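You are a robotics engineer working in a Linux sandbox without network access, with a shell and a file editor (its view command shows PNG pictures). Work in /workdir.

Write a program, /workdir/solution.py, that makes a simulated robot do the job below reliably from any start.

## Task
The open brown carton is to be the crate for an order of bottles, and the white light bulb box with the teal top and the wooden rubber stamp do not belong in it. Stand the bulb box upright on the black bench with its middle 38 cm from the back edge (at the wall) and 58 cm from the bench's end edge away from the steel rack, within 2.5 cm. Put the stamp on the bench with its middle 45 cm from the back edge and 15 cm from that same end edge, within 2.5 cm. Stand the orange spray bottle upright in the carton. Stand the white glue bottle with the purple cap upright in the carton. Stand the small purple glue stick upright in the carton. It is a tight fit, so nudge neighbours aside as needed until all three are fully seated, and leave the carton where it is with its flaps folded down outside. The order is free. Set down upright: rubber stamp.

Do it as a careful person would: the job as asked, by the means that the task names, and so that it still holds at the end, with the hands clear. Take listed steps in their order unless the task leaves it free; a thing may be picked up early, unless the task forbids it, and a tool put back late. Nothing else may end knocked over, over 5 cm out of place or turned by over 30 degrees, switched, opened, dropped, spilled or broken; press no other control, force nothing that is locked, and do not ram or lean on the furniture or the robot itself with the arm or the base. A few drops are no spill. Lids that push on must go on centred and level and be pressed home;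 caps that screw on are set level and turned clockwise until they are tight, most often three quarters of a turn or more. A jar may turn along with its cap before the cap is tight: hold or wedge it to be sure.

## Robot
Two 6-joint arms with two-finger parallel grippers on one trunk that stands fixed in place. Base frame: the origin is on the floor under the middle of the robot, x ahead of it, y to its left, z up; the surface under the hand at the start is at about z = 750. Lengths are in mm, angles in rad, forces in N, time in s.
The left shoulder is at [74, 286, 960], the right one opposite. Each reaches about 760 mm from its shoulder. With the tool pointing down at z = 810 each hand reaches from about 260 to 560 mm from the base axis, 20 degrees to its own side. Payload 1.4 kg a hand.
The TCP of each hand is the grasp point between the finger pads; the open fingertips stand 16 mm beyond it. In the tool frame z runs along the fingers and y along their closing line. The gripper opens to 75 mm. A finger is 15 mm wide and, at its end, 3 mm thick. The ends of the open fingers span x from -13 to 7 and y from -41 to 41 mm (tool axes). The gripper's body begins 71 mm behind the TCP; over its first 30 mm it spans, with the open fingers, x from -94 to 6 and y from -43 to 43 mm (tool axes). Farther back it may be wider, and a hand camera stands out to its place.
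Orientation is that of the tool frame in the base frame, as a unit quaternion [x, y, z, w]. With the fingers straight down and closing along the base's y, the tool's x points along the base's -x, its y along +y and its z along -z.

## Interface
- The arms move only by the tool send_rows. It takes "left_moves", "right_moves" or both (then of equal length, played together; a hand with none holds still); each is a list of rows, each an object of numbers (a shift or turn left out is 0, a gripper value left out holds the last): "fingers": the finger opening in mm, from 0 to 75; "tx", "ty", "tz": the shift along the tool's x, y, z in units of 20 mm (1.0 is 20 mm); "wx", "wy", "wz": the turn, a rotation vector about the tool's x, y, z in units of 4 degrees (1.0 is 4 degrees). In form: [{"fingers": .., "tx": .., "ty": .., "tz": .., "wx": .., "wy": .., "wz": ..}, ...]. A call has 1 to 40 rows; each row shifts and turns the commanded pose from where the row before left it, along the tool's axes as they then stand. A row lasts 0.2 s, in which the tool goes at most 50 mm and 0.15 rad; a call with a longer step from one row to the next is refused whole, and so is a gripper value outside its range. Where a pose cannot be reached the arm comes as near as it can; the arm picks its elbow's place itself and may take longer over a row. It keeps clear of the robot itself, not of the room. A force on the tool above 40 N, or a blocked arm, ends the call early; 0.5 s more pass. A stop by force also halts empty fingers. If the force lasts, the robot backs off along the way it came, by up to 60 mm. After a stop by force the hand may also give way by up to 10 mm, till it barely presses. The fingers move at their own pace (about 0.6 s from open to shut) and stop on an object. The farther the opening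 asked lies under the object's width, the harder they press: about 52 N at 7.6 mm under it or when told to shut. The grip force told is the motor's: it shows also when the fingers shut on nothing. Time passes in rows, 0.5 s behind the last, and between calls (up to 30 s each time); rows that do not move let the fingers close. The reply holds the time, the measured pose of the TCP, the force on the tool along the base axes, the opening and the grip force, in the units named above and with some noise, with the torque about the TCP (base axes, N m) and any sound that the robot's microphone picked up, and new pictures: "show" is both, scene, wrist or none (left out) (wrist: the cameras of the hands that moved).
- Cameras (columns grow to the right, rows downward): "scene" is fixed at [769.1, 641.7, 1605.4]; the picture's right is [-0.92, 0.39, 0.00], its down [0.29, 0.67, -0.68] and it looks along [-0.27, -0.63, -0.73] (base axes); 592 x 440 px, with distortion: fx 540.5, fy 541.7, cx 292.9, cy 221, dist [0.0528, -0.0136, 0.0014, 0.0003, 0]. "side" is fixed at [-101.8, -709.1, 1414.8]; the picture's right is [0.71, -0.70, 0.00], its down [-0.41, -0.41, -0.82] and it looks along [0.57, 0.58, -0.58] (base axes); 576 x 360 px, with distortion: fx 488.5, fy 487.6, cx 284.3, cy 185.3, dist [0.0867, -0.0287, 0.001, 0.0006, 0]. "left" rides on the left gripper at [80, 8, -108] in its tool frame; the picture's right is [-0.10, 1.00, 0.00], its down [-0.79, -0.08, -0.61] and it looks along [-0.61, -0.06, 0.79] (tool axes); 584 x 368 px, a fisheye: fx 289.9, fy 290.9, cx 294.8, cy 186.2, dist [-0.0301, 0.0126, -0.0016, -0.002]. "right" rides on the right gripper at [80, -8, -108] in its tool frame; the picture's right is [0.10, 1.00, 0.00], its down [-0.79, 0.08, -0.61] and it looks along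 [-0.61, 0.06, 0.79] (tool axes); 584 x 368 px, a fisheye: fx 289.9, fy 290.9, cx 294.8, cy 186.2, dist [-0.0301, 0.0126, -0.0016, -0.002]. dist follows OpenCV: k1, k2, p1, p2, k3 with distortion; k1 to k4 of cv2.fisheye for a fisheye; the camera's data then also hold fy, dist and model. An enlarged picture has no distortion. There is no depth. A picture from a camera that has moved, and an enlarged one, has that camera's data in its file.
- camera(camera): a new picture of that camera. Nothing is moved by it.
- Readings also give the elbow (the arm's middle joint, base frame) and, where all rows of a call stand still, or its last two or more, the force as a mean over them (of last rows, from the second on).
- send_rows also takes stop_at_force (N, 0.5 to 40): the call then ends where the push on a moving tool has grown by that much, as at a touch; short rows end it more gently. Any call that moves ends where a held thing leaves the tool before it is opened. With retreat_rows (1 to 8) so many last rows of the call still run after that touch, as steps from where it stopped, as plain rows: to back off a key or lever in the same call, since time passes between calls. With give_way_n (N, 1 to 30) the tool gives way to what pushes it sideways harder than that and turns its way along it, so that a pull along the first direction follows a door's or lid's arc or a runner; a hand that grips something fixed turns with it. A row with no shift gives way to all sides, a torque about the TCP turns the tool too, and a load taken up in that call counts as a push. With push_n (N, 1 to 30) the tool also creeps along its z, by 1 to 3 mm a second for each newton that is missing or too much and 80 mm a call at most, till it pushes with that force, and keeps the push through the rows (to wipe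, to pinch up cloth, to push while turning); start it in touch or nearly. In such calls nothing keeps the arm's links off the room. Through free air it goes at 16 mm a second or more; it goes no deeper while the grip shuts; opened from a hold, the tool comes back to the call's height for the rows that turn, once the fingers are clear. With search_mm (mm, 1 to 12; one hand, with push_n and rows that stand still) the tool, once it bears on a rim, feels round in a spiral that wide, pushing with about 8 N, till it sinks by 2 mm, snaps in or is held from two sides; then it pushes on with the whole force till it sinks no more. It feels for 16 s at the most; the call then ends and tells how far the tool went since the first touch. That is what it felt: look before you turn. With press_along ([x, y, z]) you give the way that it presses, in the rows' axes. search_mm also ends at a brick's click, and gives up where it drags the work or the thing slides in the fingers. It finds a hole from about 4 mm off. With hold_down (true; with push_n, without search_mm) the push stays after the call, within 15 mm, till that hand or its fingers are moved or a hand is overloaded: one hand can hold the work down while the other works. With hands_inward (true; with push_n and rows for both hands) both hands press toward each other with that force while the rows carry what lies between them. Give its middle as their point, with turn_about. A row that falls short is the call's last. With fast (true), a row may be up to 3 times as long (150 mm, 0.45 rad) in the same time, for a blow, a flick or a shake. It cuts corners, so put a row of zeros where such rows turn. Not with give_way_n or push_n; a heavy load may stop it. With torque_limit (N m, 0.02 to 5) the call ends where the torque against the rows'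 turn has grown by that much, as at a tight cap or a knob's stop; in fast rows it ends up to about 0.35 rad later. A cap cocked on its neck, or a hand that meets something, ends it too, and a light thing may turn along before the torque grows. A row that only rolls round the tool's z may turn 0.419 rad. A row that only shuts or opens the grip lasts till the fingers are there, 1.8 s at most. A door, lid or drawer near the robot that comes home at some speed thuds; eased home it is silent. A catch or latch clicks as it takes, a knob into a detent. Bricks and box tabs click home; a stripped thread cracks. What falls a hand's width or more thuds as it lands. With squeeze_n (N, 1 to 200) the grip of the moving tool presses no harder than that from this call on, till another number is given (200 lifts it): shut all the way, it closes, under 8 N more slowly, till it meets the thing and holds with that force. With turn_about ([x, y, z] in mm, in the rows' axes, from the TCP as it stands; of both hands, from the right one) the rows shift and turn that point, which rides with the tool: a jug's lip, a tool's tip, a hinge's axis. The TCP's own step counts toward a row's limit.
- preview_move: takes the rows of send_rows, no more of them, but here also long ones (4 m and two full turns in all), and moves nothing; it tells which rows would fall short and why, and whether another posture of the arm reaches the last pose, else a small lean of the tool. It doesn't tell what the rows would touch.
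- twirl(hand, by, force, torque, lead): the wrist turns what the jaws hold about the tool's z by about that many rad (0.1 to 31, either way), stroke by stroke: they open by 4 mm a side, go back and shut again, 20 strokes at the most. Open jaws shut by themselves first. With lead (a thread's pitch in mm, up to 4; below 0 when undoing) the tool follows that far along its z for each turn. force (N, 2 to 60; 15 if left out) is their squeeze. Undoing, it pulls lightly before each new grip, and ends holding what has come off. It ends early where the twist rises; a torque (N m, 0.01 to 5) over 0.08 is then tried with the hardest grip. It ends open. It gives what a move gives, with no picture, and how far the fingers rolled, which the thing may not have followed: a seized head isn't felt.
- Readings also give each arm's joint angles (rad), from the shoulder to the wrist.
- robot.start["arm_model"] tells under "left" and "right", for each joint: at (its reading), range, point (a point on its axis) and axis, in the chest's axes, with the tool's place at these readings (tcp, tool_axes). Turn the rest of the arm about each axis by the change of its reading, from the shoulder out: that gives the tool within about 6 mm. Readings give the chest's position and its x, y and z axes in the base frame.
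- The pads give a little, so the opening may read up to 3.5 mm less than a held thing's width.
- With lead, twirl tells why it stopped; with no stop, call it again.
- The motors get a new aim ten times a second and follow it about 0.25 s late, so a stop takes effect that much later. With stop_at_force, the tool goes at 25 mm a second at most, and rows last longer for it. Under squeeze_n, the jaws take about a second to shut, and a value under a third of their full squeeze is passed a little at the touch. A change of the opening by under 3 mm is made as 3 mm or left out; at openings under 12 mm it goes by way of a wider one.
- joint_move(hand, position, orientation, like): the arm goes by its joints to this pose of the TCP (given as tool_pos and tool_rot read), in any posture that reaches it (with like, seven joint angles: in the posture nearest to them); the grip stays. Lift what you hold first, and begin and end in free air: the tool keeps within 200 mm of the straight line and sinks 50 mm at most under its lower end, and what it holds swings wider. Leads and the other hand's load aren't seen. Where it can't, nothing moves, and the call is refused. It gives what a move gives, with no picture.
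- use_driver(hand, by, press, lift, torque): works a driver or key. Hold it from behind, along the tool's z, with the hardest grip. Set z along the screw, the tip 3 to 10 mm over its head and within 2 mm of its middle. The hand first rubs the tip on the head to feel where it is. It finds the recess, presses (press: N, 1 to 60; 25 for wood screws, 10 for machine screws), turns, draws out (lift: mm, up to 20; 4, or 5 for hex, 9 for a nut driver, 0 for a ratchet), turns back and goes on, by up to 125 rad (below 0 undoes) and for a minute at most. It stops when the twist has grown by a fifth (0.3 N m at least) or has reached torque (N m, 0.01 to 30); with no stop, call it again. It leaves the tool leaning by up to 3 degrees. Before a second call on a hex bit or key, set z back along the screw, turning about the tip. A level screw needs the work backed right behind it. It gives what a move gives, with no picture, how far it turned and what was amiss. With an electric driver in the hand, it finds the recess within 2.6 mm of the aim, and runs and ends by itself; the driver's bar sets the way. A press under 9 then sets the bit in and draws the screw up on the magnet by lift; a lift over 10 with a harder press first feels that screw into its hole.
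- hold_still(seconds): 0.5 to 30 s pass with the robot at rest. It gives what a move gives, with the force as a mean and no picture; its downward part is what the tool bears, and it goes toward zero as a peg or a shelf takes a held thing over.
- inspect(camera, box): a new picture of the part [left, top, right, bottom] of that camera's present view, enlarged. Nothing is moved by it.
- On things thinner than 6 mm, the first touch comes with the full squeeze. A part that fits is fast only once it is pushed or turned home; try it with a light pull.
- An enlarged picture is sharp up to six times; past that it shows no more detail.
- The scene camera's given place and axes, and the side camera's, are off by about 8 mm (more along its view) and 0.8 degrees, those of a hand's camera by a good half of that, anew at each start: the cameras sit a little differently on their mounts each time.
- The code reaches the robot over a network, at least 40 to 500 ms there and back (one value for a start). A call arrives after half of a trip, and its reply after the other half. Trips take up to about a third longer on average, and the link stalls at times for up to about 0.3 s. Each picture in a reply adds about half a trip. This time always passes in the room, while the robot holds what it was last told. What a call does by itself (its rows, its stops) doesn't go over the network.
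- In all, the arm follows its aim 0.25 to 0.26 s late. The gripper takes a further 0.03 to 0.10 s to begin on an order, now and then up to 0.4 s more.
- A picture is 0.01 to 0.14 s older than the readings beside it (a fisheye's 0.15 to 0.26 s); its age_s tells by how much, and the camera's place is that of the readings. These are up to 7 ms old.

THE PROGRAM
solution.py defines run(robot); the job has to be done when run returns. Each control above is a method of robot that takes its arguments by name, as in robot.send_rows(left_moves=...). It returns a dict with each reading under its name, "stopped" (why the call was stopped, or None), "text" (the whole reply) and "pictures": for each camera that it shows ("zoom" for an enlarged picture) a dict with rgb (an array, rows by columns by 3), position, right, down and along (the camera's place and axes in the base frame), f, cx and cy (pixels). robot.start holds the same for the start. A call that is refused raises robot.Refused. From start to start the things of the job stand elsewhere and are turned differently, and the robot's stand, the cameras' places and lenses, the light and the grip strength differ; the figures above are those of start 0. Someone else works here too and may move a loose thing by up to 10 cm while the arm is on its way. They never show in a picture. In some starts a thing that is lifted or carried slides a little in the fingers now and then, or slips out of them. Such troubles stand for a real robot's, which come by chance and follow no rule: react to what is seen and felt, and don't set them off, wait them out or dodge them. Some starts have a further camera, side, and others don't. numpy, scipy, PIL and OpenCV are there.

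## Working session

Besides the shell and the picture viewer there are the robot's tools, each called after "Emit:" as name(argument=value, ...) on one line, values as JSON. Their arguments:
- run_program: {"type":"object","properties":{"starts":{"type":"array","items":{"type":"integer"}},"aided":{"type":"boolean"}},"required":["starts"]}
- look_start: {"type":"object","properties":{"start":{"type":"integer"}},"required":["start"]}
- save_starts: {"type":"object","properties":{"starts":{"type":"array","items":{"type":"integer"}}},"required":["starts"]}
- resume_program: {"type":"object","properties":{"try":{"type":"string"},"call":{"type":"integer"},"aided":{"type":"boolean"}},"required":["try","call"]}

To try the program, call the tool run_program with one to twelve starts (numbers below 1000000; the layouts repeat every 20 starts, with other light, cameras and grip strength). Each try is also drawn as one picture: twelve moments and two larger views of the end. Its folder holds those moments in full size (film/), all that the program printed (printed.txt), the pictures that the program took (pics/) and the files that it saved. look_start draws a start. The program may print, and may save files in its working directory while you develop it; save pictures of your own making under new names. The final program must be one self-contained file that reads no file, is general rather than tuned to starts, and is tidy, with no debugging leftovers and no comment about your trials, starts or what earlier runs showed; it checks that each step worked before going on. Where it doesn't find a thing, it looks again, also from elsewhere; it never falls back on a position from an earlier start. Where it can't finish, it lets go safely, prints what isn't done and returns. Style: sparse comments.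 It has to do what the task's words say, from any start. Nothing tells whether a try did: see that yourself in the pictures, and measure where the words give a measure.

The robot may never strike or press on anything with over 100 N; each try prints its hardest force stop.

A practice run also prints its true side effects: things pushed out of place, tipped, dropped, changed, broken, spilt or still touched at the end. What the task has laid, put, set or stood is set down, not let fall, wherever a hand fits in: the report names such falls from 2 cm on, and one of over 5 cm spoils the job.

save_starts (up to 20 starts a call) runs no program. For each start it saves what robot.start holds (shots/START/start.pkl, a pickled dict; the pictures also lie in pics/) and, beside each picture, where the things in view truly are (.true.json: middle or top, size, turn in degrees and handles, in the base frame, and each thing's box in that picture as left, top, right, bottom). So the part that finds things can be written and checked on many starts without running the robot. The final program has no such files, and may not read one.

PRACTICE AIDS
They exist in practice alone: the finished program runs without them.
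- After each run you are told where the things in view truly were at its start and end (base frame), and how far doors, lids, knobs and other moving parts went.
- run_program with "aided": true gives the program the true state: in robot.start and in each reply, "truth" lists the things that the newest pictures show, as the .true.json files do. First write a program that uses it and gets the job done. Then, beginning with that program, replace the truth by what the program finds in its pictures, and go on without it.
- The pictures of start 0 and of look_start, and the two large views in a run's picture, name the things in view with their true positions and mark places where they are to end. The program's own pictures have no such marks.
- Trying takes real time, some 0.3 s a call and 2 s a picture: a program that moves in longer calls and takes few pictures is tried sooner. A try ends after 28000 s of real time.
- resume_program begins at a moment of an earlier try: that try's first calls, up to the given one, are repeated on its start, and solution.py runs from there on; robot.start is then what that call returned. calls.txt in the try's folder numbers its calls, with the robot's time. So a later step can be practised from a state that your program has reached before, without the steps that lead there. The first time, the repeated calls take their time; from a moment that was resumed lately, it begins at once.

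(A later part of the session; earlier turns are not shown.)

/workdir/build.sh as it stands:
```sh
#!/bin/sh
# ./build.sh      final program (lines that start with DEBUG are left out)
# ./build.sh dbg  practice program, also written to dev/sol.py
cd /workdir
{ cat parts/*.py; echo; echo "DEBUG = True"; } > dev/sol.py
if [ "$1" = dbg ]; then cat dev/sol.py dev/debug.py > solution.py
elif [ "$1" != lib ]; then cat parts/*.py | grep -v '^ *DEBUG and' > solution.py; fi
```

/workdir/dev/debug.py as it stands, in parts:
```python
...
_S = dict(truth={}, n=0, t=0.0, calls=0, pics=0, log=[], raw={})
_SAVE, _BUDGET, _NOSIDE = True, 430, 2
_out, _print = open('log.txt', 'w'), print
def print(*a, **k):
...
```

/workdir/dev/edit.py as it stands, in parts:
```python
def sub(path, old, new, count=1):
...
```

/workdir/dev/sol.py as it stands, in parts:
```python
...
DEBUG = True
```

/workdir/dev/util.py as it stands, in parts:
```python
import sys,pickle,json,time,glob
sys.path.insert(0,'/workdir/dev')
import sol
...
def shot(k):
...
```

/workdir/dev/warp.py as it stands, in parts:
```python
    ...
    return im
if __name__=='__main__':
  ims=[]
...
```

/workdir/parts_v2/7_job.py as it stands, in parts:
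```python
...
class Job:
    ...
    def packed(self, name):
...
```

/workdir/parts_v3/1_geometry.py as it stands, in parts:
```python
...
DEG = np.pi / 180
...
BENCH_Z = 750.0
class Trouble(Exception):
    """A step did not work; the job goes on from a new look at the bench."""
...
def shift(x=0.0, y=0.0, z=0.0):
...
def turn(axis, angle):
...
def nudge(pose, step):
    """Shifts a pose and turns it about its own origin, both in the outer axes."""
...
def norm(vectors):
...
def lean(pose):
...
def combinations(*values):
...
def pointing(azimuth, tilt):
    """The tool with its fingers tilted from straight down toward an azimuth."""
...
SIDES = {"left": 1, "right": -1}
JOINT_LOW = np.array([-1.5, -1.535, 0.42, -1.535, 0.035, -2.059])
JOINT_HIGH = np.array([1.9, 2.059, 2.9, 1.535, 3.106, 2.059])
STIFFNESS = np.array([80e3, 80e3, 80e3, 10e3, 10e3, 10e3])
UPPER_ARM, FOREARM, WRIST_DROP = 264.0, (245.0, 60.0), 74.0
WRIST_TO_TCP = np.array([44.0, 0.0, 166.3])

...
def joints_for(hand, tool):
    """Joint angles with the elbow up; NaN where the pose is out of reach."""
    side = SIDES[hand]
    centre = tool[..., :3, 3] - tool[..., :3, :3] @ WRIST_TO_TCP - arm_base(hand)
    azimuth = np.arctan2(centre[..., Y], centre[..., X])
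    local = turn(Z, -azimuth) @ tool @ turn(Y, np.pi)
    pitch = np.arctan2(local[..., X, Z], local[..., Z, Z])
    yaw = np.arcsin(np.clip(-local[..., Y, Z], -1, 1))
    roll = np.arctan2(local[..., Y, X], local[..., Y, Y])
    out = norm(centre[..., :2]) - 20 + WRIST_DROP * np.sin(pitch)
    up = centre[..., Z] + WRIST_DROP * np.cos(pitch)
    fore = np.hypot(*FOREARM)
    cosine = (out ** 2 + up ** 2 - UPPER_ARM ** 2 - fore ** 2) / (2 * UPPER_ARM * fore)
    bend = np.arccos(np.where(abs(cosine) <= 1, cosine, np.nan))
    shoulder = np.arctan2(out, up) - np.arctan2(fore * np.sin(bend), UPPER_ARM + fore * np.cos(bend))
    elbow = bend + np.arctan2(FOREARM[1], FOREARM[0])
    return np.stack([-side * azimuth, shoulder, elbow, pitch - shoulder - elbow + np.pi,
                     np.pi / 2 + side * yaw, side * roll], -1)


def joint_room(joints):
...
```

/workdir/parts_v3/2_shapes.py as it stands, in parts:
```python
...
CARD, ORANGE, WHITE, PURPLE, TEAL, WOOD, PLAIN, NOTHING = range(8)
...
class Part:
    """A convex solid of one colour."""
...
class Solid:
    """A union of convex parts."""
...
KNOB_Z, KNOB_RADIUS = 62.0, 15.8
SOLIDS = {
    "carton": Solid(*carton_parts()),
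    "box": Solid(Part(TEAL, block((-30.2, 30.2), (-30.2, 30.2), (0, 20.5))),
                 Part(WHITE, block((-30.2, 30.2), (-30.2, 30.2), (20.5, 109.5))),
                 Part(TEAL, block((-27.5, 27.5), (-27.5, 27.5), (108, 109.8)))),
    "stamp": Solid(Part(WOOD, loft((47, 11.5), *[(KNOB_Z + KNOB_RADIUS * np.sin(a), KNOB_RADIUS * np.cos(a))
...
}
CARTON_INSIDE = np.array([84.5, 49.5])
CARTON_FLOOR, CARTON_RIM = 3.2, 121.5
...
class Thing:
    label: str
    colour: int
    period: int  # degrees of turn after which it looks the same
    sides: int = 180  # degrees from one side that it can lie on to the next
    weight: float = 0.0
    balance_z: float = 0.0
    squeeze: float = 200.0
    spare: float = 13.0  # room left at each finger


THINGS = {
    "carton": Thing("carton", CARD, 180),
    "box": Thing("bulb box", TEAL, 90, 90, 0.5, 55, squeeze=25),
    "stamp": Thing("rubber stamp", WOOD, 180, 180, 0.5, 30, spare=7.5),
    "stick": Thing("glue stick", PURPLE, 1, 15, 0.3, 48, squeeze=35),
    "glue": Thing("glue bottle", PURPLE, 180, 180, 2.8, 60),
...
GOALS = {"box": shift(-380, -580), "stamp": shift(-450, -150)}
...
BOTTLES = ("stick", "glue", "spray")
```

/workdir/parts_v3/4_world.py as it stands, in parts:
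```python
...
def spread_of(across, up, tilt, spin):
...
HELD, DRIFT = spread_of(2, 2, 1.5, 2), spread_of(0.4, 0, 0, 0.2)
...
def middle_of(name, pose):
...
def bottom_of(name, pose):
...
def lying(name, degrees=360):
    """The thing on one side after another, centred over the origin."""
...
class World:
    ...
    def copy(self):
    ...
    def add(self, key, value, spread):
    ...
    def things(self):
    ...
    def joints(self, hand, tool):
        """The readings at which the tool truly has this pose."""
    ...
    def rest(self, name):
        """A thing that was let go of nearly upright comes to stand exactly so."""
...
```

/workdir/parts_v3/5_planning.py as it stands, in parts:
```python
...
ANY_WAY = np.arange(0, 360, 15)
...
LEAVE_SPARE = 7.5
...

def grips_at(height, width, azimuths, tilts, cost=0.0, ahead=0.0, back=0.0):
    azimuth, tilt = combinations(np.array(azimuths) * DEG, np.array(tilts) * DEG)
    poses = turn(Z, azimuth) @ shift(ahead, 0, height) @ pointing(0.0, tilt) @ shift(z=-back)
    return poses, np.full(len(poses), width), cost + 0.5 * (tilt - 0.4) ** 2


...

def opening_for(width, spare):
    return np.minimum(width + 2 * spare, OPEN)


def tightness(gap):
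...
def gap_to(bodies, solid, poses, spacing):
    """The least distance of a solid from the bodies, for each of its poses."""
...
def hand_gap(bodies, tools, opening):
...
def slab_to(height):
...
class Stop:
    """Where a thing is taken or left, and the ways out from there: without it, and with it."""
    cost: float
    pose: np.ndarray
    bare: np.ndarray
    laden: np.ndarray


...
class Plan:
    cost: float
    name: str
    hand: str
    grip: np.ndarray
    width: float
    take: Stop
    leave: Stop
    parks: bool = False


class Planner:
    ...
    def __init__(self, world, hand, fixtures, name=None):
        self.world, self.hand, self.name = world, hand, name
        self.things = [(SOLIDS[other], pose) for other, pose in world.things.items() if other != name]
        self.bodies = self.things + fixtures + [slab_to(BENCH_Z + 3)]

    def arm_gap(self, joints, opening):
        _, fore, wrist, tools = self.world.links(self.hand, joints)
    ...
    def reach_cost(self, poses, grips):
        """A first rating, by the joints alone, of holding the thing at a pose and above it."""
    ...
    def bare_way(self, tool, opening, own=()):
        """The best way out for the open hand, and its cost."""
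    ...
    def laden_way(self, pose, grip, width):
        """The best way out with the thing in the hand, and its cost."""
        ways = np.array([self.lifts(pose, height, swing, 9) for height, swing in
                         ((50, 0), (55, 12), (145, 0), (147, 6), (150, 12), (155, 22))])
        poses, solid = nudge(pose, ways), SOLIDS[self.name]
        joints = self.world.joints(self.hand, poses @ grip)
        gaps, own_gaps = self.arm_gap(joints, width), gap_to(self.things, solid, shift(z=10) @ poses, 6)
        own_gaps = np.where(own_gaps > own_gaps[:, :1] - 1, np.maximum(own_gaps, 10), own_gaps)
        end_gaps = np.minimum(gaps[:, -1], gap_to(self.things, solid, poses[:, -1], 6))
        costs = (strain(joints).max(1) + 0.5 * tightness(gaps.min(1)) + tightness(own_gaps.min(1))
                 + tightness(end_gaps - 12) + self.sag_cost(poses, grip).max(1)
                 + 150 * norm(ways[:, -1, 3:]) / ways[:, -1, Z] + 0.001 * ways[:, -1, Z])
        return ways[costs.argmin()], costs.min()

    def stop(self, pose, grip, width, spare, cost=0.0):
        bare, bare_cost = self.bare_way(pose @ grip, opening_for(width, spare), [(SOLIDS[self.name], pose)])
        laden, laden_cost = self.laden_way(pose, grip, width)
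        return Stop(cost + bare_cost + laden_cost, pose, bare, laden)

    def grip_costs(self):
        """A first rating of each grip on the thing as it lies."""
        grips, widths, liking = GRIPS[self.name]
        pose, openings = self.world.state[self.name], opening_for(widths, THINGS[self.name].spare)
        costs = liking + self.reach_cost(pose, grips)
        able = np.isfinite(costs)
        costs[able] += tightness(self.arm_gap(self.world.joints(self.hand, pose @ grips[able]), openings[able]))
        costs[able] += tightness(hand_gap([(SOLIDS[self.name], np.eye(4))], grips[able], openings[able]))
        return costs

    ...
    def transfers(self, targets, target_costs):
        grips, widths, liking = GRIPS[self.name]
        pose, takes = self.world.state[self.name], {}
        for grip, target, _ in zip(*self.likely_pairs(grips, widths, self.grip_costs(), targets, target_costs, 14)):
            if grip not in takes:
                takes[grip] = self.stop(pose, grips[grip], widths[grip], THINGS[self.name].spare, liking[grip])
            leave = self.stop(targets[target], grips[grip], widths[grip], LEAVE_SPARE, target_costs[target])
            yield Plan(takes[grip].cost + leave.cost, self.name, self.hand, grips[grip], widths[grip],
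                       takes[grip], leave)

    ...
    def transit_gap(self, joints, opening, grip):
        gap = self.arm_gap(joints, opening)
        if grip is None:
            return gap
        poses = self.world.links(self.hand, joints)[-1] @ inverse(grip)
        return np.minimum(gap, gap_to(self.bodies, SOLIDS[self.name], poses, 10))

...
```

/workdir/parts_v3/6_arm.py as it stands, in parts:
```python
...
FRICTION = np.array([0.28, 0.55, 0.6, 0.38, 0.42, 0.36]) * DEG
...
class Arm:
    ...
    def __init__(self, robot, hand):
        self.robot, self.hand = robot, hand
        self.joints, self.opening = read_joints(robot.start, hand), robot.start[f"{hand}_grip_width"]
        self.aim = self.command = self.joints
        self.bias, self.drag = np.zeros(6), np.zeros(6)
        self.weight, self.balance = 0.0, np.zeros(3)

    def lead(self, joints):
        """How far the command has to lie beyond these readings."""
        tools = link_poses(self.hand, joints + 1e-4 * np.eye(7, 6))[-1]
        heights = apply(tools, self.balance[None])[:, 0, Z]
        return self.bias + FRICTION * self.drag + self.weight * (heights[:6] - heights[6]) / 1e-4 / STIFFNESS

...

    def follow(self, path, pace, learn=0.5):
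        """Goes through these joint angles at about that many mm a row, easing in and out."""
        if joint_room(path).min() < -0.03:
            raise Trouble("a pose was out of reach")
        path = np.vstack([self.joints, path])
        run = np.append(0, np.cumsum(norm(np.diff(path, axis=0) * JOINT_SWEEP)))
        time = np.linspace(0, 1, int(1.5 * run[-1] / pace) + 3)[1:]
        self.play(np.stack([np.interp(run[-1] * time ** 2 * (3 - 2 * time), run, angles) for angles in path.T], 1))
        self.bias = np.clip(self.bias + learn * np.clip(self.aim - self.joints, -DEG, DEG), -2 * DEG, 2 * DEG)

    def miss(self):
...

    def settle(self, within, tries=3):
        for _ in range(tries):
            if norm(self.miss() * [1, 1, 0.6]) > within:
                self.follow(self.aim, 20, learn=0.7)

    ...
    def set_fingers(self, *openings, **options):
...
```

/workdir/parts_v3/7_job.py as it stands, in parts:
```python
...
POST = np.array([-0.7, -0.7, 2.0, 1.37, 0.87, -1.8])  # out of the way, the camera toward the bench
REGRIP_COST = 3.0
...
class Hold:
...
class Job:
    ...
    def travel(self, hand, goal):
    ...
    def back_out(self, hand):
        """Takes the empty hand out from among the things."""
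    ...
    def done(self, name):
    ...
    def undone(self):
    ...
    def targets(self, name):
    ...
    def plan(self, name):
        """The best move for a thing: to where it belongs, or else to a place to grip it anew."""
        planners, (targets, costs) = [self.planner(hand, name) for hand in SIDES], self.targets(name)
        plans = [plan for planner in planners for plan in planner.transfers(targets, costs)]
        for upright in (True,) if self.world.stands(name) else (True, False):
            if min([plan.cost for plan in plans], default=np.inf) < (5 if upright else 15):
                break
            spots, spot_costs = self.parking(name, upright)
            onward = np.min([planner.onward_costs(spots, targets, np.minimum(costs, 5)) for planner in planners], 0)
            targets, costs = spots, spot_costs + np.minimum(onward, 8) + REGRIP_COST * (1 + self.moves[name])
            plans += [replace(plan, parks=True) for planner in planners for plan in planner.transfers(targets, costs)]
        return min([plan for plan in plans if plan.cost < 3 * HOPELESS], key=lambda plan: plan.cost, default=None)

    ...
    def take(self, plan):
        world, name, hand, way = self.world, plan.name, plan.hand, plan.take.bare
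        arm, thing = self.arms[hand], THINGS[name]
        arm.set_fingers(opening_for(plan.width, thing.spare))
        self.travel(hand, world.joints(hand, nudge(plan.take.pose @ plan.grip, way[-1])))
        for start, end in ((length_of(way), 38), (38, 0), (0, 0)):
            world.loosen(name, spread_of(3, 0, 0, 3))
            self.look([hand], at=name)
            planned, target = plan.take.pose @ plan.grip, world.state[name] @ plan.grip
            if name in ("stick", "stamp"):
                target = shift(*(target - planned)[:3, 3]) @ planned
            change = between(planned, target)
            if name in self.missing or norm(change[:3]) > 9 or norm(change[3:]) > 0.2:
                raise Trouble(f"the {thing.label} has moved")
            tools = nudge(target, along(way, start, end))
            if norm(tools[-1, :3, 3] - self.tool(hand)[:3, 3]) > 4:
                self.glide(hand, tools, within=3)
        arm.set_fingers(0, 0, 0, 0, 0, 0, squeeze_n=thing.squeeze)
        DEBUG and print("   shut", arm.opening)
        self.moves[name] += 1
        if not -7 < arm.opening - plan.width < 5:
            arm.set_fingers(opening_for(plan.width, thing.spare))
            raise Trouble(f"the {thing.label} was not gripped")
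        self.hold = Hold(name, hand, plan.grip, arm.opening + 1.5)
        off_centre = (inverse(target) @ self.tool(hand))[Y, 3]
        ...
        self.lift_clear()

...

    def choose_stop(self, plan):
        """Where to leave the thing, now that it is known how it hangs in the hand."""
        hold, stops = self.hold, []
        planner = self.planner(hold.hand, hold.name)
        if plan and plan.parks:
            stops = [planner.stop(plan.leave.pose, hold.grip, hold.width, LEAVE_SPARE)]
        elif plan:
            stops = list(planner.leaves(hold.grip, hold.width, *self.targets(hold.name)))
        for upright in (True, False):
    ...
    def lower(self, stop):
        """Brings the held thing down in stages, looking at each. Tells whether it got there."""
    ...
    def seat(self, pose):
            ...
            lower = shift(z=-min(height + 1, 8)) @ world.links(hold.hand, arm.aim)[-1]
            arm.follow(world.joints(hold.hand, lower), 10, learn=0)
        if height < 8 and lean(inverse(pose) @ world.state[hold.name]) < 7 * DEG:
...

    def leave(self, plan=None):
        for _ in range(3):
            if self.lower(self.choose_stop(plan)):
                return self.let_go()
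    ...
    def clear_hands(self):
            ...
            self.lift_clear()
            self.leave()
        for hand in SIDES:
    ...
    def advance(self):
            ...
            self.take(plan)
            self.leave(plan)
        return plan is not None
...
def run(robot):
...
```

```bash
cd /workdir && export OMP_NUM_THREADS=1 OPENBLAS_NUM_THREADS=1 && cat > dev/e1.py <<'E'
import sys; sys.path.insert(0,'/workdir/dev')
from edit import sub
sub('1_geometry.py','''    """Joint angles with the elbow up; NaN where the pose is out of reach."""''',
'''    """Joint angles with the elbow up; they stop short of a pose just out of reach, and are NaN beyond."""''')
sub('1_geometry.py','''    bend = np.arccos(np.where(abs(cosine) <= 1, cosine, np.nan))
''','''    bend = np.maximum(np.arccos(np.where(cosine < 1.045, np.clip(cosine, -1, 1), np.nan)), LEAST_BEND)
''')
sub('1_geometry.py','''UPPER_ARM, FOREARM, WRIST_DROP = 264.0, (245.0, 60.0), 74.0
''','''UPPER_ARM, FOREARM, WRIST_DROP, LEAST_BEND = 264.0, (245.0, 60.0), 74.0, 0.2
''')
sub('1_geometry.py','''JOINT_LOW = np.array([-1.5, -1.535, 0.42,''','''JOINT_LOW = np.array([-1.5, -1.535, 0.4,''')
sub('2_shapes.py','''CARTON_INSIDE = np''','''CARTON_FILLED = Solid(Part(PLAIN, SOLIDS["carton"].corners))
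CARTON_INSIDE = np''')
sub('5_planning.py','''        end_gaps = np.minimum(gaps[:, -1], gap_to(self.things, solid, poses[:, -1], 6))
''','''        end_gaps = np.minimum(gaps[:, -1], gap_to(self.things + self.carton, solid, poses[:, -1], 6))
''')
sub('5_planning.py','''gap_to(self.bodies, SOLIDS[self.name], poses, 10))''','''gap_to(self.bodies + self.carton, SOLIDS[self.name], poses, 10))''')
sub('5_planning.py','''        self.bodies = self.things + fixtures + [slab_to(BENCH_Z + 3)]
''','''        self.bodies = self.things + fixtures + [slab_to(BENCH_Z + 3)]
        self.carton = [(CARTON_FILLED, world.state["carton"])] if "carton" in world.state else []
''')
sub('6_arm.py','''        self.bias, self.drag = np.zeros(6), np.zeros(6)
''','''        self.bias, self.friction, self.drag = np.zeros(6), FRICTION.copy(), np.zeros(6)
        self.doubt = np.tile(np.diag([0.3 * DEG, 0.15 * DEG]) ** 2, (6, 1, 1))
''')
sub('6_arm.py','''return self.bias + FRICTION * self.drag''','''return self.bias + self.friction * self.drag''')
sub('6_arm.py','''    def follow(self, path, pace, learn=0.5):''','''    def follow(self, path, pace, learn=True):''')
sub('6_arm.py','''        self.bias = np.clip(self.bias + learn * np.clip(self.aim - self.joints, -DEG, DEG), -2 * DEG, 2 * DEG)
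''','''        DEBUG and log_move(self, path, run[-1], learn)
        if learn:
            self.learn(run[-1])

    def learn(self, distance):
        """A Kalman filter for each joint's bias and friction, from where it came to rest."""
        self.doubt += np.diag([(0.06 + min(distance, 400) / 1500) * DEG, 0.03 * DEG]) ** 2
        slopes = np.stack([np.ones(6), self.drag], 1)
        spread = (self.doubt @ slopes[..., None])[..., 0]
        gain = spread / ((slopes * spread).sum(1, keepdims=True) + (0.08 * DEG) ** 2)
        self.doubt -= gain[..., None] * spread[:, None]
        bias, friction = gain.T * np.clip(self.aim - self.joints, -DEG, DEG)
        self.bias = np.clip(self.bias + bias, -2 * DEG, 2 * DEG)
        self.friction = np.clip(self.friction + friction, 0.2 * FRICTION, 2 * FRICTION)
''')
sub('6_arm.py','''self.follow(self.aim, 20, learn=0.7)''','''self.follow(self.aim, 20)''')
sub('6_arm.py','''def settle(self, within, tries=3):
        for _ in range(tries):''','''def settle(self, within):
        for _ in range(4):''')
sub('7_job.py','''10, learn=0)''','''10, learn=False)''')
sub('7_job.py','''            if name in self.missing or norm(change[:3]) > 9 or norm(change[3:]) > 0.2:
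''','''            gone = name in self.missing and not world.packed(name)
            if gone or norm(change[:3]) > 9 or norm(change[3:]) > 0.2:
''')
sub('7_job.py','''    grip: np.ndarray
    width: float

''','''    grip: np.ndarray
    width: float
    plan: Plan
    tries: int = 0

''')
sub('7_job.py','''Hold(name, hand, plan.grip, arm.opening + 1.5)''','''Hold(name, hand, plan.grip, arm.opening + 1.5, plan)''')
sub('7_job.py','''    def choose_stop(self, plan):
        """Where to leave the thing, now that it is known how it hangs in the hand."""
        hold, stops = self.hold, []
        planner = self.planner(hold.hand, hold.name)
        if plan and plan.parks:
            stops = [planner.stop(plan.leave.pose, hold.grip, hold.width, LEAVE_SPARE)]
        elif plan:
''','''    def choose_stop(self):
        """Where to leave the thing, now that it is known how it hangs in the hand."""
        hold, stops = self.hold, []
        planner = self.planner(hold.hand, hold.name)
        hold.tries += 1
        if hold.plan.parks and hold.tries <= 2:
            stops = [planner.stop(hold.plan.leave.pose, hold.grip, hold.width, LEAVE_SPARE)]
        elif hold.tries <= 3:
''')
sub('7_job.py','''    def leave(self, plan=None):
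        for _ in range(3):
            if self.lower(self.choose_stop(plan)):''','''    def leave(self):
        for _ in range(3):
            if self.lower(self.choose_stop()):''')
sub('7_job.py','''            self.leave(plan)''','''            self.leave()''')
E
python3 dev/e1.py && cat >> dev/debug.py <<'E'


def log_move(arm, path, distance, learn):
    _S.setdefault('moves', []).append(dict(hand=arm.hand, call=_S['calls'], start=path[0], aim=arm.aim, command=arm.command, joints=arm.joints,
                                           drag=arm.drag, bias=arm.bias, friction=arm.friction, weight=arm.weight, distance=distance, learn=learn))
    pickle.dump(_S['moves'], open('moves.pkl', 'wb'))
E
cat > dev/t_lie.py <<'E'
from util import *
sol.DEBUG=False
class R: pass
def desc(p,w):
    return f"{p.hand[0]}{'P' if p.parks else ''}{'L' if lean(p.leave.pose)>1 else ''} {p.take.cost:.1f}+{p.leave.cost:.1f} t{180-lean(p.grip)/DEG:.0f} z{p.grip[2,3]:.0f}"
def setup(k):
    d,T=shot(k); r=R(); r.start=d; job=Job(r); w=job.world
    for n,P in T.items(): w.add(n,P,spread_of(1,1,1,1))
    c=T['carton'][:3,3]; job.bench=shift(c[0]+570,c[1]+400,750); job.missing=set()
    if 'stamp' not in T: w.add('stamp',shift(c[0]+21,c[1]+21,753)@turn(Z,np.pi/2),spread_of(1,1,1,1))
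    for h,side in SIDES.items(): job.arms[h].joints=POST
    return job,w
def case(name,seed):
    rng=np.random.default_rng(seed); k=int(rng.integers(20)); job,w=setup(k); c=w.state['carton']
    for n in GOALS: w.state[n]=job.bench@GOALS[n]
    order=list(BOTTLES)
    for n in order[:order.index(name) if name in order else 0]:
        P,cost=job.targets(n); w.state[n]=P[cost.argmin()]
    home=w.state[name][:2,3].copy()
    if name in GOALS and rng.random()<.5: home=np.array([rng.uniform(330,480),rng.uniform(-250,250)])
    for _ in range(200):
        sides=lying(name); L=turn(Z,rng.uniform(0,6.3))@sides[rng.integers(len(sides))]
        axis=L[:3,Z]; P=shift(*(home+axis[:2]*(SOLIDS[name].high[Z]/2+rng.uniform(0,40))+rng.normal(0,10+_,2)),750)@L
        if gap_to([(SOLIDS[o],p) for o,p in w.things.items() if o!=name]+[(CARTON_FILLED,c)],SOLIDS[name],P[None],5)[0]>2: break
    w.state[name]=P
    return k,job,w
if __name__=='__main__':
  name=sys.argv[1]
  for seed in (range(int(sys.argv[2]),int(sys.argv[3])) if len(sys.argv)==4 else map(int,sys.argv[3].split(','))):
    k,job,w=case(name,seed); P=w.state[name]; m=middle_of(name,P)
    g=gap_to([(SOLIDS[o],p) for o,p in w.things.items() if o!=name],SOLIDS[name],P[None],5)[0]
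    out=[]; t0=time.time()
    for i in range(6):
        if job.done(name): break
        p=job.plan(name)
        if p is None: break
        out.append(desc(p,w)); w.state[name]=p.leave.pose; job.moves[name]+=1
    print('ok  ' if job.done(name) else 'FAIL',name,seed,'L',k,m[:2].round(),'top→%.0f'%(np.arctan2(P[1,2],P[0,2])/DEG),'gap %.0f'%g,' | '.join(out),'%.0fs'%(time.time()-t0),flush=True)
E
./build.sh lib; (for n in stamp stick; do python3 dev/t_lie.py $n 0 14; done > dev/o1.txt 2>&1 &) ; for n in glue spray box; do python3 dev/t_lie.py $n 0 10; done > dev/o2.txt 2>&1; sleep 5; cat dev/o1.txt dev/o2.txt
```

```text
FAIL stamp 0 L 17 [ 280. -262.] top→-156 gap 40  5s
FAIL stamp 1 L 9 [720. 157.] top→-38 gap 40  1s
FAIL stamp 2 L 16 [ 509. -198.] top→9 gap 3  2s
ok   stamp 3 L 16 [392.  43.] top→175 gap 27 l 10.1+1.1 t50 z67 2s
ok   stamp 4 L 14 [528. 208.] top→-98 gap 40 lPL 28.6+22.6 t90 z62 | l 6.6+1.1 t55 z67 4s
FAIL stamp 5 L 13 [606. 201.] top→96 gap 40  4s
ok   stamp 6 L 8 [ 392. -113.] top→-94 gap 40 rPL 7.6+14.4 t90 z62 | rP 7.8+7.8 t65 z65 | l 0.7+0.7 t30 z62 6s
ok   stamp 7 L 18 [598. 232.] top→-170 gap 40 lP 6.9+4.4 t50 z67 | l 0.9+0.9 t35 z62 2s
FAIL stamp 8 L 14 [591. 278.] top→25 gap 40  1s
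ok   stamp 9 L 8 [351. 156.] top→168 gap 40 rP 6.9+4.4 t65 z65 | l 0.7+0.7 t25 z62 3s
FAIL stamp 10 L 15 [ 459. -123.] top→95 gap 38  2s
ok   stamp 11 L 2 [ 487. -281.] top→-37 gap 40 rPL 5.3+14.3 t90 z62 | rP 6.7+7.6 t60 z66 | l 1.2+0.9 t65 z62 5s
FAIL stamp 12 L 12 [609. 171.] top→-22 gap 40  2s
FAIL stamp 13 L 17 [518. 285.] top→-157 gap 40  2s
ok   stick 0 L 17 [ 505. -227.] top→-121 gap 40 rP 9.7+5.1 t40 z92 | l 0.6+2.9 t48 z76 10s
FAIL stick 1 L 9 [ 714. -334.] top→-107 gap 24  6s
FAIL stick 2 L 16 [ 535. -206.] top→18 gap 36  5s
FAIL stick 3 L 16 [ 494. -162.] top→66 gap 9  4s
FAIL stick 4 L 14 [489. -92.] top→95 gap 11  6s
ok   stick 5 L 13 [ 547. -485.] top→-158 gap 40 rP 9.8+5.4 t40 z92 | r 0.3+3.4 t40 z76 7s
FAIL stick 6 L 8 [ 604. -292.] top→34 gap 40  5s
FAIL stick 7 L 18 [ 516. -212.] top→-126 gap 6  5s
ok   stick 8 L 14 [ 482. -247.] top→-94 gap 40 rP 8.3+5.2 t72 z87 | r 0.4+3.7 t40 z76 7s
FAIL stick 9 L 8 [ 630. -309.] top→14 gap 40  5s
FAIL stick 10 L 15 [ 467. -265.] top→-41 gap 6  5s
FAIL stick 11 L 2 [ 655. -293.] top→-115 gap 40  5s
ok   glue 0 L 17 [ 345. -124.] top→7 gap 39 r 4.3+2.4 t80 z142 3s
ok   glue 1 L 9 [ 386. -388.] top→-107 gap 40 r 2.8+2.0 t56 z143 1s
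ok   glue 2 L 16 [ 286. -265.] top→173 gap 40 rPL 6.9+12.9 t80 z76 | r 2.3+2.3 t40 z143 4s
ok   glue 3 L 16 [ 485. -284.] top→-5 gap 18 rPL 5.9+12.6 t90 z75 | rP 6.3+9.6 t60 z77 | r 0.4+1.6 t40 z143 6s
ok   glue 4 L 14 [ 283. -111.] top→95 gap 37 lP 6.4+8.0 t50 z78 | l 0.4+1.7 t24 z144 5s
ok   glue 5 L 13 [ 316. -276.] top→-158 gap 40 rP 7.1+5.9 t80 z142 | r 0.3+1.6 t24 z144 4s
FAIL glue 6 L 8 [ 474. -214.] top→34 gap 40  3s
ok   glue 7 L 18 [ 425. -384.] top→-126 gap 40 r 2.9+1.9 t56 z143 1s
ok   glue 8 L 14 [ 276. -343.] top→-94 gap 40 rP 2.8+4.5 t56 z143 | r 0.4+1.5 t40 z143 3s
ok   glue 9 L 8 [ 506. -244.] top→14 gap 40 rPL 5.6+12.4 t90 z75 | r 2.8+1.6 t56 z143 3s
ok   spray 0 L 17 [297. 155.] top→-121 gap 40 l 6.2+3.6 t85 z147 4s
ok   spray 1 L 9 [523. 258.] top→63 gap 40 l 6.4+5.4 t85 z147 2s
ok   spray 2 L 16 [387. 221.] top→18 gap 40 l 6.1+4.6 t85 z147 2s
ok   spray 3 L 16 [312. 304.] top→66 gap 40 l 6.1+4.5 t85 z147 2s
ok   spray 4 L 14 [304. 395.] top→95 gap 40 l 6.1+4.2 t85 z147 2s
ok   spray 5 L 13 [345. 159.] top→-158 gap 40 lP 7.6+7.6 t65 z147 | r 0.8+2.1 t45 z209 5s
FAIL spray 6 L 8 [568. 444.] top→34 gap 40  1s
ok   spray 7 L 18 [264. 145.] top→-126 gap 40 lPL 7.4+16.5 t85 z147 | l 6.1+5.0 t85 z147 4s
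ok   spray 8 L 14 [298. 113.] top→-94 gap 23 rP 7.7+8.2 t65 z147 | r 0.5+2.2 t45 z209 4s
FAIL spray 9 L 8 [603. 406.] top→14 gap 30  1s
FAIL box 0 L 17 [ 265. -269.] top→-156 gap 40  5s
ok   box 1 L 9 [ 656. -267.] top→-151 gap 23 rP 1.6+9.5 t40 z88 | r 1.0+11.5 t50 z88 3s
FAIL box 2 L 16 [ 525. -195.] top→9 gap 3  2s
ok   box 3 L 16 [376.  44.] top→175 gap 14 lP 2.7+5.0 t65 z88 | r 1.2+0.8 t25 z88 5s
FAIL box 4 L 14 [ 596. -238.] top→-98 gap 40  4s
FAIL box 5 L 13 [ 674. -213.] top→96 gap 40  1s
ok   box 6 L 8 [ 391. -129.] top→-94 gap 23 rPL 17.2+8.0 t90 z88 | r 2.0+0.8 t75 z88 3s
ok   box 7 L 18 [ 653. -201.] top→-170 gap 32 rP 14.2+4.7 t45 z103 | r 1.2+0.8 t50 z88 4s
FAIL box 8 L 14 [ 675. -145.] top→25 gap 40  2s
ok   box 9 L 8 [335. 160.] top→168 gap 40 r 2.1+0.8 t75 z88 1s
```

```bash
cd /workdir && export OMP_NUM_THREADS=1 OPENBLAS_NUM_THREADS=1 && cat > dev/e1.py <<'E'
import sys; sys.path.insert(0,'/workdir/dev')
from edit import sub
s=open('/workdir/parts/5_planning.py').read()
a=s.index('def grips_at'); b=s.index('def opening_for')
s=s[:a]+'''def grips_at(height, width, azimuths, tilts, cost=0.0, ahead=0.0, back=0.0, rolls=(0,)):
    azimuth, tilt, roll = combinations(*[np.array(angles) * DEG for angles in (azimuths, tilts, rolls)])
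    poses = turn(Z, azimuth) @ shift(ahead, 0, height) @ pointing(0.0, tilt) @ turn(Z, roll) @ shift(z=-back)
    return poses, np.full(len(poses), width), cost + 0.5 * np.minimum((tilt - 0.4) ** 2, 2) + abs(roll)


ACROSS, ENDWAYS, SLANTS = (0, 180), (90, 270), [*range(-160, -10, 10), *range(20, 161, 10)]
GRIPS = {
    "box": [grips_at(height, 60.4, ANY_WAY[::6], range(-70, 91, 5), cost + abs(ahead) / 40, ahead)
            for height, cost in ((88, 0), (98, 0.4), (103, 1.2)) for ahead in range(-12, 13, 6)],
    "stamp": [grips_at(KNOB_Z, 2 * KNOB_RADIUS, ANY_WAY, [*range(-10, 66, 5), -50, -60, 75, 90], cost, back=back)
              for back, cost in ((0, 0), (4, 0.3), (8, 1.4))],
    "stick": [grips_at(height, 25, ANY_WAY, range(-72, 89, 8), cost, back=back)
              for height, back, cost in ((76, 0, 0), (86, 0, 0.3), (84, 10, 1.5))],
    "glue": [grips_at(141, 29.2, ANY_WAY, range(-80, 89, 8), back=3),
             grips_at(75, 66.4, ENDWAYS, range(-80, 91, 10), 1.0, back=4)],
    "spray": [grips_at(209, 23.2, ACROSS, range(-20, 81, 5)),
              grips_at(147, 27, ANY_WAY, (-85, -75, -65, 65, 75, 85), 3.0)],
}
FALLEN_GRIPS = {
    "box": [grips_at(height, 60.4, range(skew, 360 + skew, 90), SLANTS, abs(skew) / 8, back=8)
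            for height in (20, 55, 88) for skew in (-12, 0, 12)],
    "stamp": [grips_at(KNOB_Z, 2 * KNOB_RADIUS, ANY_WAY, SLANTS, back=8, rolls=(-30, 0, 30)),
              grips_at(10, 60.6, ENDWAYS, SLANTS, back=8),
              *[grips_at(9, 18, ANY_WAY, [90], ahead=-22, back=2, rolls=(-90, 90))]],
    "stick": [grips_at(height, 25, ANY_WAY, SLANTS, (back - 8) / 4, back=back)
              for height in (20, 50, 80) for back in (8, 12)],
    "glue": [grips_at(141, 29.2, ANY_WAY, SLANTS, back=5),
             *[grips_at(height, 66.4, ENDWAYS, SLANTS, 1.0, back=6) for height in (30, 75)]],
    "spray": [grips_at(147, 27, ANY_WAY, SLANTS, 3.0)],
}


def grips_for(name, pose):
    """Poses of the tool in the thing's frame, the thing's width there, and how little each is liked."""
    kinds = GRIPS[name] if lean(pose) < 45 * DEG else GRIPS[name] + FALLEN_GRIPS[name]
    grips, widths, liking = map(np.concatenate, zip(*kinds))
    downward = (pose @ grips)[:, Z, Z] < 0.1
    return grips[downward], widths[downward], liking[downward]


'''+s[b:]
open('/workdir/parts/5_planning.py','w').write(s)
sub('5_planning.py','''        grips, widths, liking = GRIPS[self.name]
        pose, openings = self.world.state[self.name], opening_for(widths, THINGS[self.name].spare)
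        costs = liking + self.reach_cost(pose, grips)
''','''        pose = self.world.state[self.name]
        grips, widths, liking = grips_for(self.name, pose)
        costs, openings = liking + self.reach_cost(pose, grips), opening_for(widths, self.spare)
''')
sub('5_planning.py','''        grips, widths, liking = GRIPS[self.name]
        pose, takes = self.world.state[self.name], {}
''','''        pose, takes = self.world.state[self.name], {}
        grips, widths, liking = grips_for(self.name, pose)
''')
sub('5_planning.py','''widths[grip], THINGS[self.name].spare, liking[grip])''','''widths[grip], self.spare, liking[grip])''')
sub('5_planning.py','''        grips, widths, liking = GRIPS[self.name]
        liking = liking + tightness(hand_gap([slab_to(BENCH_Z + 3)], poses[:1] @ grips, widths))
''','''        grips, widths, liking = grips_for(self.name, poses[0])
        liking = liking + tightness(hand_gap([self.bench], poses[0] @ grips, widths))
''')
sub('5_planning.py','''        self.bodies = self.things + fixtures + [slab_to(BENCH_Z + 3)]
''','''        fallen = name in world.state and lean(world.state[name]) > 45 * DEG
        self.spare = LEAVE_SPARE if fallen or name == "stamp" else 13.0
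        self.bench = slab_to(BENCH_Z + (-4 if fallen else 3))
        self.bodies = self.things + fixtures + [self.bench]
''')
sub('5_planning.py','''    bare: np.ndarray
    laden: np.ndarray
''','''    opening: float
    bare: np.ndarray
    laden: np.ndarray
''')
sub('5_planning.py','''        bare, bare_cost = self.bare_way(pose @ grip, opening_for(width, spare), [(SOLIDS[self.name], pose)])
''','''        opening = opening_for(width, spare)
        bare, bare_cost = self.bare_way(pose @ grip, opening, [(SOLIDS[self.name], pose)])
''')
sub('5_planning.py','''laden_cost, pose, bare, laden)''','''laden_cost, pose, opening, bare, laden)''')
sub('7_job.py','''arm.set_fingers(opening_for(plan.width, thing.spare))''','''arm.set_fingers(plan.take.opening)''',2)
sub('2_shapes.py','''    spare: float = 13.0  # room left at each finger
''','')
sub('2_shapes.py',''', spare=7.5)''',''')''')
sub('7_job.py','''spot_costs + np.minimum(onward, 8) + REGRIP_COST''','''spot_costs + np.minimum(onward, 8 if upright else 15) + REGRIP_COST''')
E
python3 dev/e1.py; ./build.sh lib; (for n in stamp stick; do python3 dev/t_lie.py $n 0 14; done > dev/o1.txt 2>&1 &) ; for n in glue spray box; do python3 dev/t_lie.py $n 0 10; done > dev/o2.txt 2>&1; sleep 100; cat dev/o1.txt dev/o2.txt
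```

```text
ok   stamp 0 L 17 [ 280. -262.] top→-156 gap 40 rPL 1.9+8.2 t90 z10 | l 2.0+1.1 t40 z68 8s
ok   stamp 1 L 9 [720. 157.] top→-38 gap 40 lPL 2.3+19.1 t140 z4 | lPL 2.4+14.9 t130 z5 | l 11.8+3.1 t60 z66 5s
FAIL stamp 2 L 16 [ 509. -198.] top→9 gap 3  3s
ok   stamp 3 L 16 [392.  43.] top→175 gap 27 l 2.6+1.1 t60 z66 1s
ok   stamp 4 L 14 [528. 208.] top→-98 gap 40 lPL 1.5+7.6 t80 z11 | l 1.5+1.1 t60 z66 5s
ok   stamp 5 L 13 [606. 201.] top→96 gap 40 l 2.9+1.6 t40 z68 1s
ok   stamp 6 L 8 [ 392. -113.] top→-94 gap 40 rP 3.4+5.1 t50 z67 | l 1.0+0.9 t20 z62 3s
ok   stamp 7 L 18 [598. 232.] top→-170 gap 40 lP 2.3+4.7 t50 z67 | l 1.0+0.8 t35 z62 2s
ok   stamp 8 L 14 [591. 278.] top→25 gap 40 lPL 1.9+7.6 t100 z9 | l 1.6+1.1 t60 z66 3s
ok   stamp 9 L 8 [351. 156.] top→168 gap 40 rP 1.9+4.8 t70 z65 | l 0.7+0.7 t25 z62 4s
ok   stamp 10 L 15 [ 459. -123.] top→95 gap 38 rPL 3.3+9.1 t100 z61 | r 3.1+2.6 t50 z67 8s
ok   stamp 11 L 2 [ 487. -281.] top→-37 gap 40 rP 4.7+4.9 t70 z65 | l 1.2+1.0 t50 z62 2s
ok   stamp 12 L 12 [609. 171.] top→-22 gap 40 lPL 2.0+7.9 t120 z6 | l 1.7+1.7 t70 z65 3s
ok   stamp 13 L 17 [518. 285.] top→-157 gap 40 l 4.1+1.2 t60 z66 2s
ok   stick 0 L 17 [ 505. -227.] top→-121 gap 40 rP 2.3+5.2 t40 z56 | r 1.4+3.9 t8 z86 16s
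ok   stick 1 L 9 [ 714. -334.] top→-107 gap 24 rP 9.2+6.4 t70 z84 | r 0.8+2.5 t48 z86 9s
ok   stick 2 L 16 [ 535. -206.] top→18 gap 36 rPL 2.5+10.0 t90 z20 | rP 2.5+7.9 t40 z56 | r 0.5+2.8 t0 z76 14s
ok   stick 3 L 16 [ 494. -162.] top→66 gap 9 rPL 21.6+11.0 t110 z16 | rPL 2.1+13.4 t90 z20 | rPL 2.1+16.5 t90 z20 | rP 2.3+14.5 t60 z54 | r 0.5+2.4 t0 z76 33s
ok   stick 4 L 14 [489. -92.] top→95 gap 11 rPL 16.7+9.3 t100 z18 | rPL 2.0+13.3 t90 z20 | rP 2.1+11.2 t60 z54 | r 0.8+3.3 t8 z86 27s
ok   stick 5 L 13 [ 547. -485.] top→-158 gap 40 rP 2.5+5.4 t40 z56 | r 0.7+3.0 t8 z86 7s
ok   stick 6 L 8 [ 604. -292.] top→34 gap 40 rPL 3.2+10.2 t110 z16 | rP 2.1+9.2 t70 z83 | l 0.3+5.8 t8 z76 20s
ok   stick 7 L 18 [ 516. -212.] top→-126 gap 6 rPL 9.1+11.6 t60 z26 | rP 2.1+8.3 t60 z84 | rP 0.4+17.9 t16 z76 | l 0.6+2.1 t40 z76 24s
ok   stick 8 L 14 [ 482. -247.] top→-94 gap 40 rP 2.2+5.2 t60 z84 | r 0.4+3.8 t40 z76 8s
ok   glue 0 L 17 [ 345. -124.] top→7 gap 39 r 2.0+2.3 t80 z142 2s
ok   glue 1 L 9 [ 386. -388.] top→-107 gap 40 r 1.4+1.6 t60 z144 1s
ok   glue 2 L 16 [ 286. -265.] top→173 gap 40 rPL 4.4+10.1 t90 z141 | r 4.0+2.1 t80 z142 7s
ok   glue 3 L 16 [ 485. -284.] top→-5 gap 18 rPL 3.0+8.0 t120 z138 | r 1.6+1.6 t56 z143 4s
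ok   glue 4 L 14 [ 283. -111.] top→95 gap 37 r 2.3+1.7 t70 z143 2s
ok   glue 5 L 13 [ 316. -276.] top→-158 gap 40 rP 3.1+6.1 t80 z142 | r 0.3+1.4 t32 z144 4s
ok   glue 6 L 8 [ 474. -214.] top→34 gap 40 r 2.5+2.5 t90 z141 3s
ok   glue 7 L 18 [ 425. -384.] top→-126 gap 40 r 1.4+1.6 t60 z144 1s
ok   glue 8 L 14 [ 276. -343.] top→-94 gap 40 r 1.5+1.9 t56 z143 1s
ok   glue 9 L 8 [ 506. -244.] top→14 gap 40 rP 2.6+6.4 t100 z140 | l 0.3+1.5 t40 z143 3s
ok   spray 0 L 17 [297. 155.] top→-121 gap 40 l 6.0+3.8 t85 z147 4s
ok   spray 1 L 9 [523. 258.] top→63 gap 40 l 6.1+5.0 t85 z147 2s
ok   spray 2 L 16 [387. 221.] top→18 gap 40 l 5.8+4.4 t80 z147 2s
ok   spray 3 L 16 [312. 304.] top→66 gap 40 l 5.7+4.8 t90 z147 2s
ok   spray 4 L 14 [304. 395.] top→95 gap 40 l 5.9+4.1 t85 z147 2s
ok   spray 5 L 13 [345. 159.] top→-158 gap 40 l 7.8+5.7 t75 z147 3s
ok   spray 6 L 8 [568. 444.] top→34 gap 40 lPL 6.0+12.8 t120 z147 | l 5.8+3.9 t85 z147 4s
ok   spray 7 L 18 [264. 145.] top→-126 gap 40 lP 10.2+8.6 t75 z147 | l 0.5+2.5 t50 z209 5s
ok   spray 8 L 14 [298. 113.] top→-94 gap 23 r 7.5+5.2 t60 z147 3s
ok   spray 9 L 8 [603. 406.] top→14 gap 30 lPL 6.1+12.6 t120 z147 | l 5.8+3.8 t85 z147 4s
ok   box 0 L 17 [ 265. -269.] top→-156 gap 40 rPL 1.8+7.6 t110 z85 | r 1.0+1.0 t60 z92 7s
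ok   box 1 L 9 [ 656. -267.] top→-151 gap 23 rP 1.5+9.6 t40 z61 | r 1.0+11.5 t50 z88 3s
ok   box 2 L 16 [ 525. -195.] top→9 gap 3 rPL 2.3+7.7 t100 z87 | r 2.6+1.5 t55 z98 5s
ok   box 3 L 16 [376.  44.] top→175 gap 14 lP 2.2+5.1 t70 z91 | r 1.5+0.8 t35 z88 5s
ok   box 4 L 14 [ 596. -238.] top→-98 gap 40 rP 1.7+4.8 t40 z26 | r 0.8+0.7 t40 z88 3s
FAIL box 5 L 13 [ 674. -213.] top→96 gap 40  2s
ok   box 6 L 8 [ 391. -129.] top→-94 gap 23 rPL 2.3+7.8 t80 z56 | r 1.0+0.8 t60 z59 5s
ok   box 7 L 18 [ 653. -201.] top→-170 gap 32 rP 2.5+5.2 t40 z26 | r 1.3+0.8 t65 z88 3s
ok   box 8 L 14 [ 675. -145.] top→25 gap 40 rPL 1.8+7.8 t130 z15 | r 1.2+0.8 t60 z59 4s
ok   box 9 L 8 [335. 160.] top→168 gap 40 r 1.4+0.8 t60 z59 1s
```

```bash
cd /workdir && export OMP_NUM_THREADS=1 OPENBLAS_NUM_THREADS=1 && cat >> dev/debug.py <<'E'


# ---- dev-only drills: tip a thing over by hand, or make the belief wrong
_DRILL = True
_lift_clear, _survey = Job.lift_clear, Job.survey


def _drills(job):
    if 'drills' not in _S:
        rng = np.random.default_rng(int(job.robot.start['pictures']['scene']['f'] * 100))
        _S['rng'] = rng
        names = list(rng.permutation(['stamp', 'stick', 'glue', 'spray', 'box']))
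        _S['drills'] = dict(tip=names[:2], move=names[2:4]) if _DRILL else dict(tip=[], move=[])
        print('   NOTE drills', _S['drills'])
    return _S['drills']


def _lift_clear_dbg(self):
    _lift_clear(self)
    hold = self.hold
    if hold.name not in _drills(self)['tip']:
        return
    _S['drills']['tip'].remove(hold.name)
    w, rng, arm = self.world, _S['rng'], self.arms[hold.hand]
    pl = self.planner(hold.hand, hold.name)
    home = hold.plan.leave.pose if hold.name in GOALS else hold.plan.take.pose
    for k in range(400):
        a = rng.uniform(0, 6.3)
        P = nudge(shift(*rng.normal(0, 5 + k / 4, 2), 0) @ home, [0, 0, 0, np.cos(a) * .75, np.sin(a) * .75, 0])
        P = shift(z=BENCH_Z + 25 - bottom_of(hold.name, P)) @ P
        J = w.joints(hold.hand, P @ hold.grip)
        if joint_room(J) > .1 and pl.transit_gap(J[None], 60, hold.grip)[0] > 18:
            break
    else:
        return print('   NOTE no drill pose')
    self.travel(hold.hand, J)
    print('   NOTE tipping', hold.name, P[:3, 3].round())
    arm.set_fingers(75, 75, 75, 75, 75)
    arm.weight = 0.0
    self.back_out(hold.hand)
    arm.set_fingers(0, 0, 0, 0, 0, 0)
    w.add(hold.name, shift(*P[:2, 3], BENCH_Z + 30), HELD)
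    raise Trouble('drill: dropped')


def _survey_dbg(self):
    _survey(self)
    w = self.world
    todo = [n for n in self.undone() if n not in self.missing]
    if todo and todo[0] in _drills(self)['move'] and not w.packed(todo[0]) and not any(w.packed(n) for n in GOALS):
        n, rng = todo[0], _S['rng']
        _S['drills']['move'].remove(n)
        for k in range(100):
            a, r = rng.uniform(0, 6.3), rng.uniform(30, 100)
            P = shift(r * np.cos(a), r * np.sin(a)) @ w.state[n] @ turn(Z, rng.uniform(-.6, .6))
            if gap_to(self.planner('left', n).things + [(CARTON_FILLED, w.state['carton'])], SOLIDS[n], P[None], 8)[0] > 30:
                w.state[n] = P
                return print('   NOTE belief moved', n, round(r))


Job.lift_clear, Job.survey = _lift_clear_dbg, _survey_dbg
E
sed -i 's/_SAVE, _BUDGET, _NOSIDE = True, 430, 2/_SAVE, _BUDGET, _NOSIDE = True, 560, 2/' dev/debug.py
cat dev/o1.txt | tail -5; ./build.sh dbg; python3 dev/t_plan.py 9 12 19 & python3 dev/t_plan.py 4 18 0; wait
```

```text
ok   stick 8 L 14 [ 482. -247.] top→-94 gap 40 rP 2.2+5.2 t60 z84 | r 0.4+3.8 t40 z76 8s
ok   stick 9 L 8 [ 630. -309.] top→14 gap 40 rPL 3.1+10.5 t120 z14 | rP 2.2+10.3 t60 z54 | l 1.3+7.9 t16 z76 19s
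FAIL stick 10 L 15 [ 467. -265.] top→-41 gap 6  8s
ok   stick 11 L 2 [ 655. -293.] top→-115 gap 40 rP 3.8+6.2 t70 z84 | l 0.5+3.1 t40 z76 8s
ok   stick 12 L 12 [ 500. -469.] top→-108 gap 32 rP 2.3+5.3 t70 z83 | r 0.4+3.7 t0 z76 8s
4 box r 6.7+1.3 t40 z103 r23 | stamp l 1.8+0.9 t25 z62 r33 | stick r 0.4+3.2 t40 z76 [-8,-24,-60] r23 | glue r 0.4+1.7 t32 z144 [-44,4,-135] r33 | spray r 5.0+2.8 t65 z209 [36,0,-45] r23  15
18 box rP 5.5+4.6 t30 z103 r23 | stamp lP 2.1+4.3 t25 z62 r23 | box r 1.3+0.8 t60 z88 r23 | stamp l 0.9+0.9 t35 z62 r32 | stick r 0.4+4.5 t40 z76 [4,-24,-120] r23 | glue r 0.4+1.7 t48 z143 [40,12,165] r23 | spray l 1.0+2.8 t45 z209 [-44,0,75] r23  12
9 box rP 5.7+9.9 t20 z103 r23 | stamp l 9.0+1.2 t30 z69 r33 | stick rP 0.6+6.3 t64 z76 r22 | stick r 0.5+8.9 t40 z76 [8,-28,75] r23 | glue r 0.4+1.7 t48 z143 [40,8,150] r23 | box r 0.9+0.7 t55 z88 r22 | spray l 0.5+3.1 t45 z209 [-40,0,-90] r23  30
0 box r 5.2+0.8 t20 z103 r23 | stamp l 1.9+0.9 t25 z62 r23 | stick r 0.8+3.7 t8 z86 [8,28,-150] r23 | glue r 0.3+1.6 t24 z144 [48,0,-105] r23 | spray r 0.9+1.8 t45 z209 [-36,-0,-45] r23  11
12 box r 5.3+0.7 t30 z103 r23 | stamp l 1.9+0.9 t25 z62 r23 | stick r 0.8+2.6 t48 z76 [8,-24,-120] r33 | glue r 0.4+1.6 t48 z143 [44,4,-60] r23 | spray r 1.1+2.3 t45 z209 [-36,-0,-135] r23  9
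19 box rP 5.6+4.5 t30 z103 r23 | stamp lP 1.9+4.3 t25 z62 r23 | box r 0.9+0.8 t55 z88 r23 | stamp l 0.8+0.7 t35 z62 r23 | stick rP 0.5+6.7 t56 z76 r23 | stick l 0.4+2.1 t40 z76 [-8,-24,135] r23 | glue r 0.3+1.7 t32 z144 [-48,0,-105] r23 | spray l 0.4+2.4 t40 z209 [40,0,120] r23  20
```

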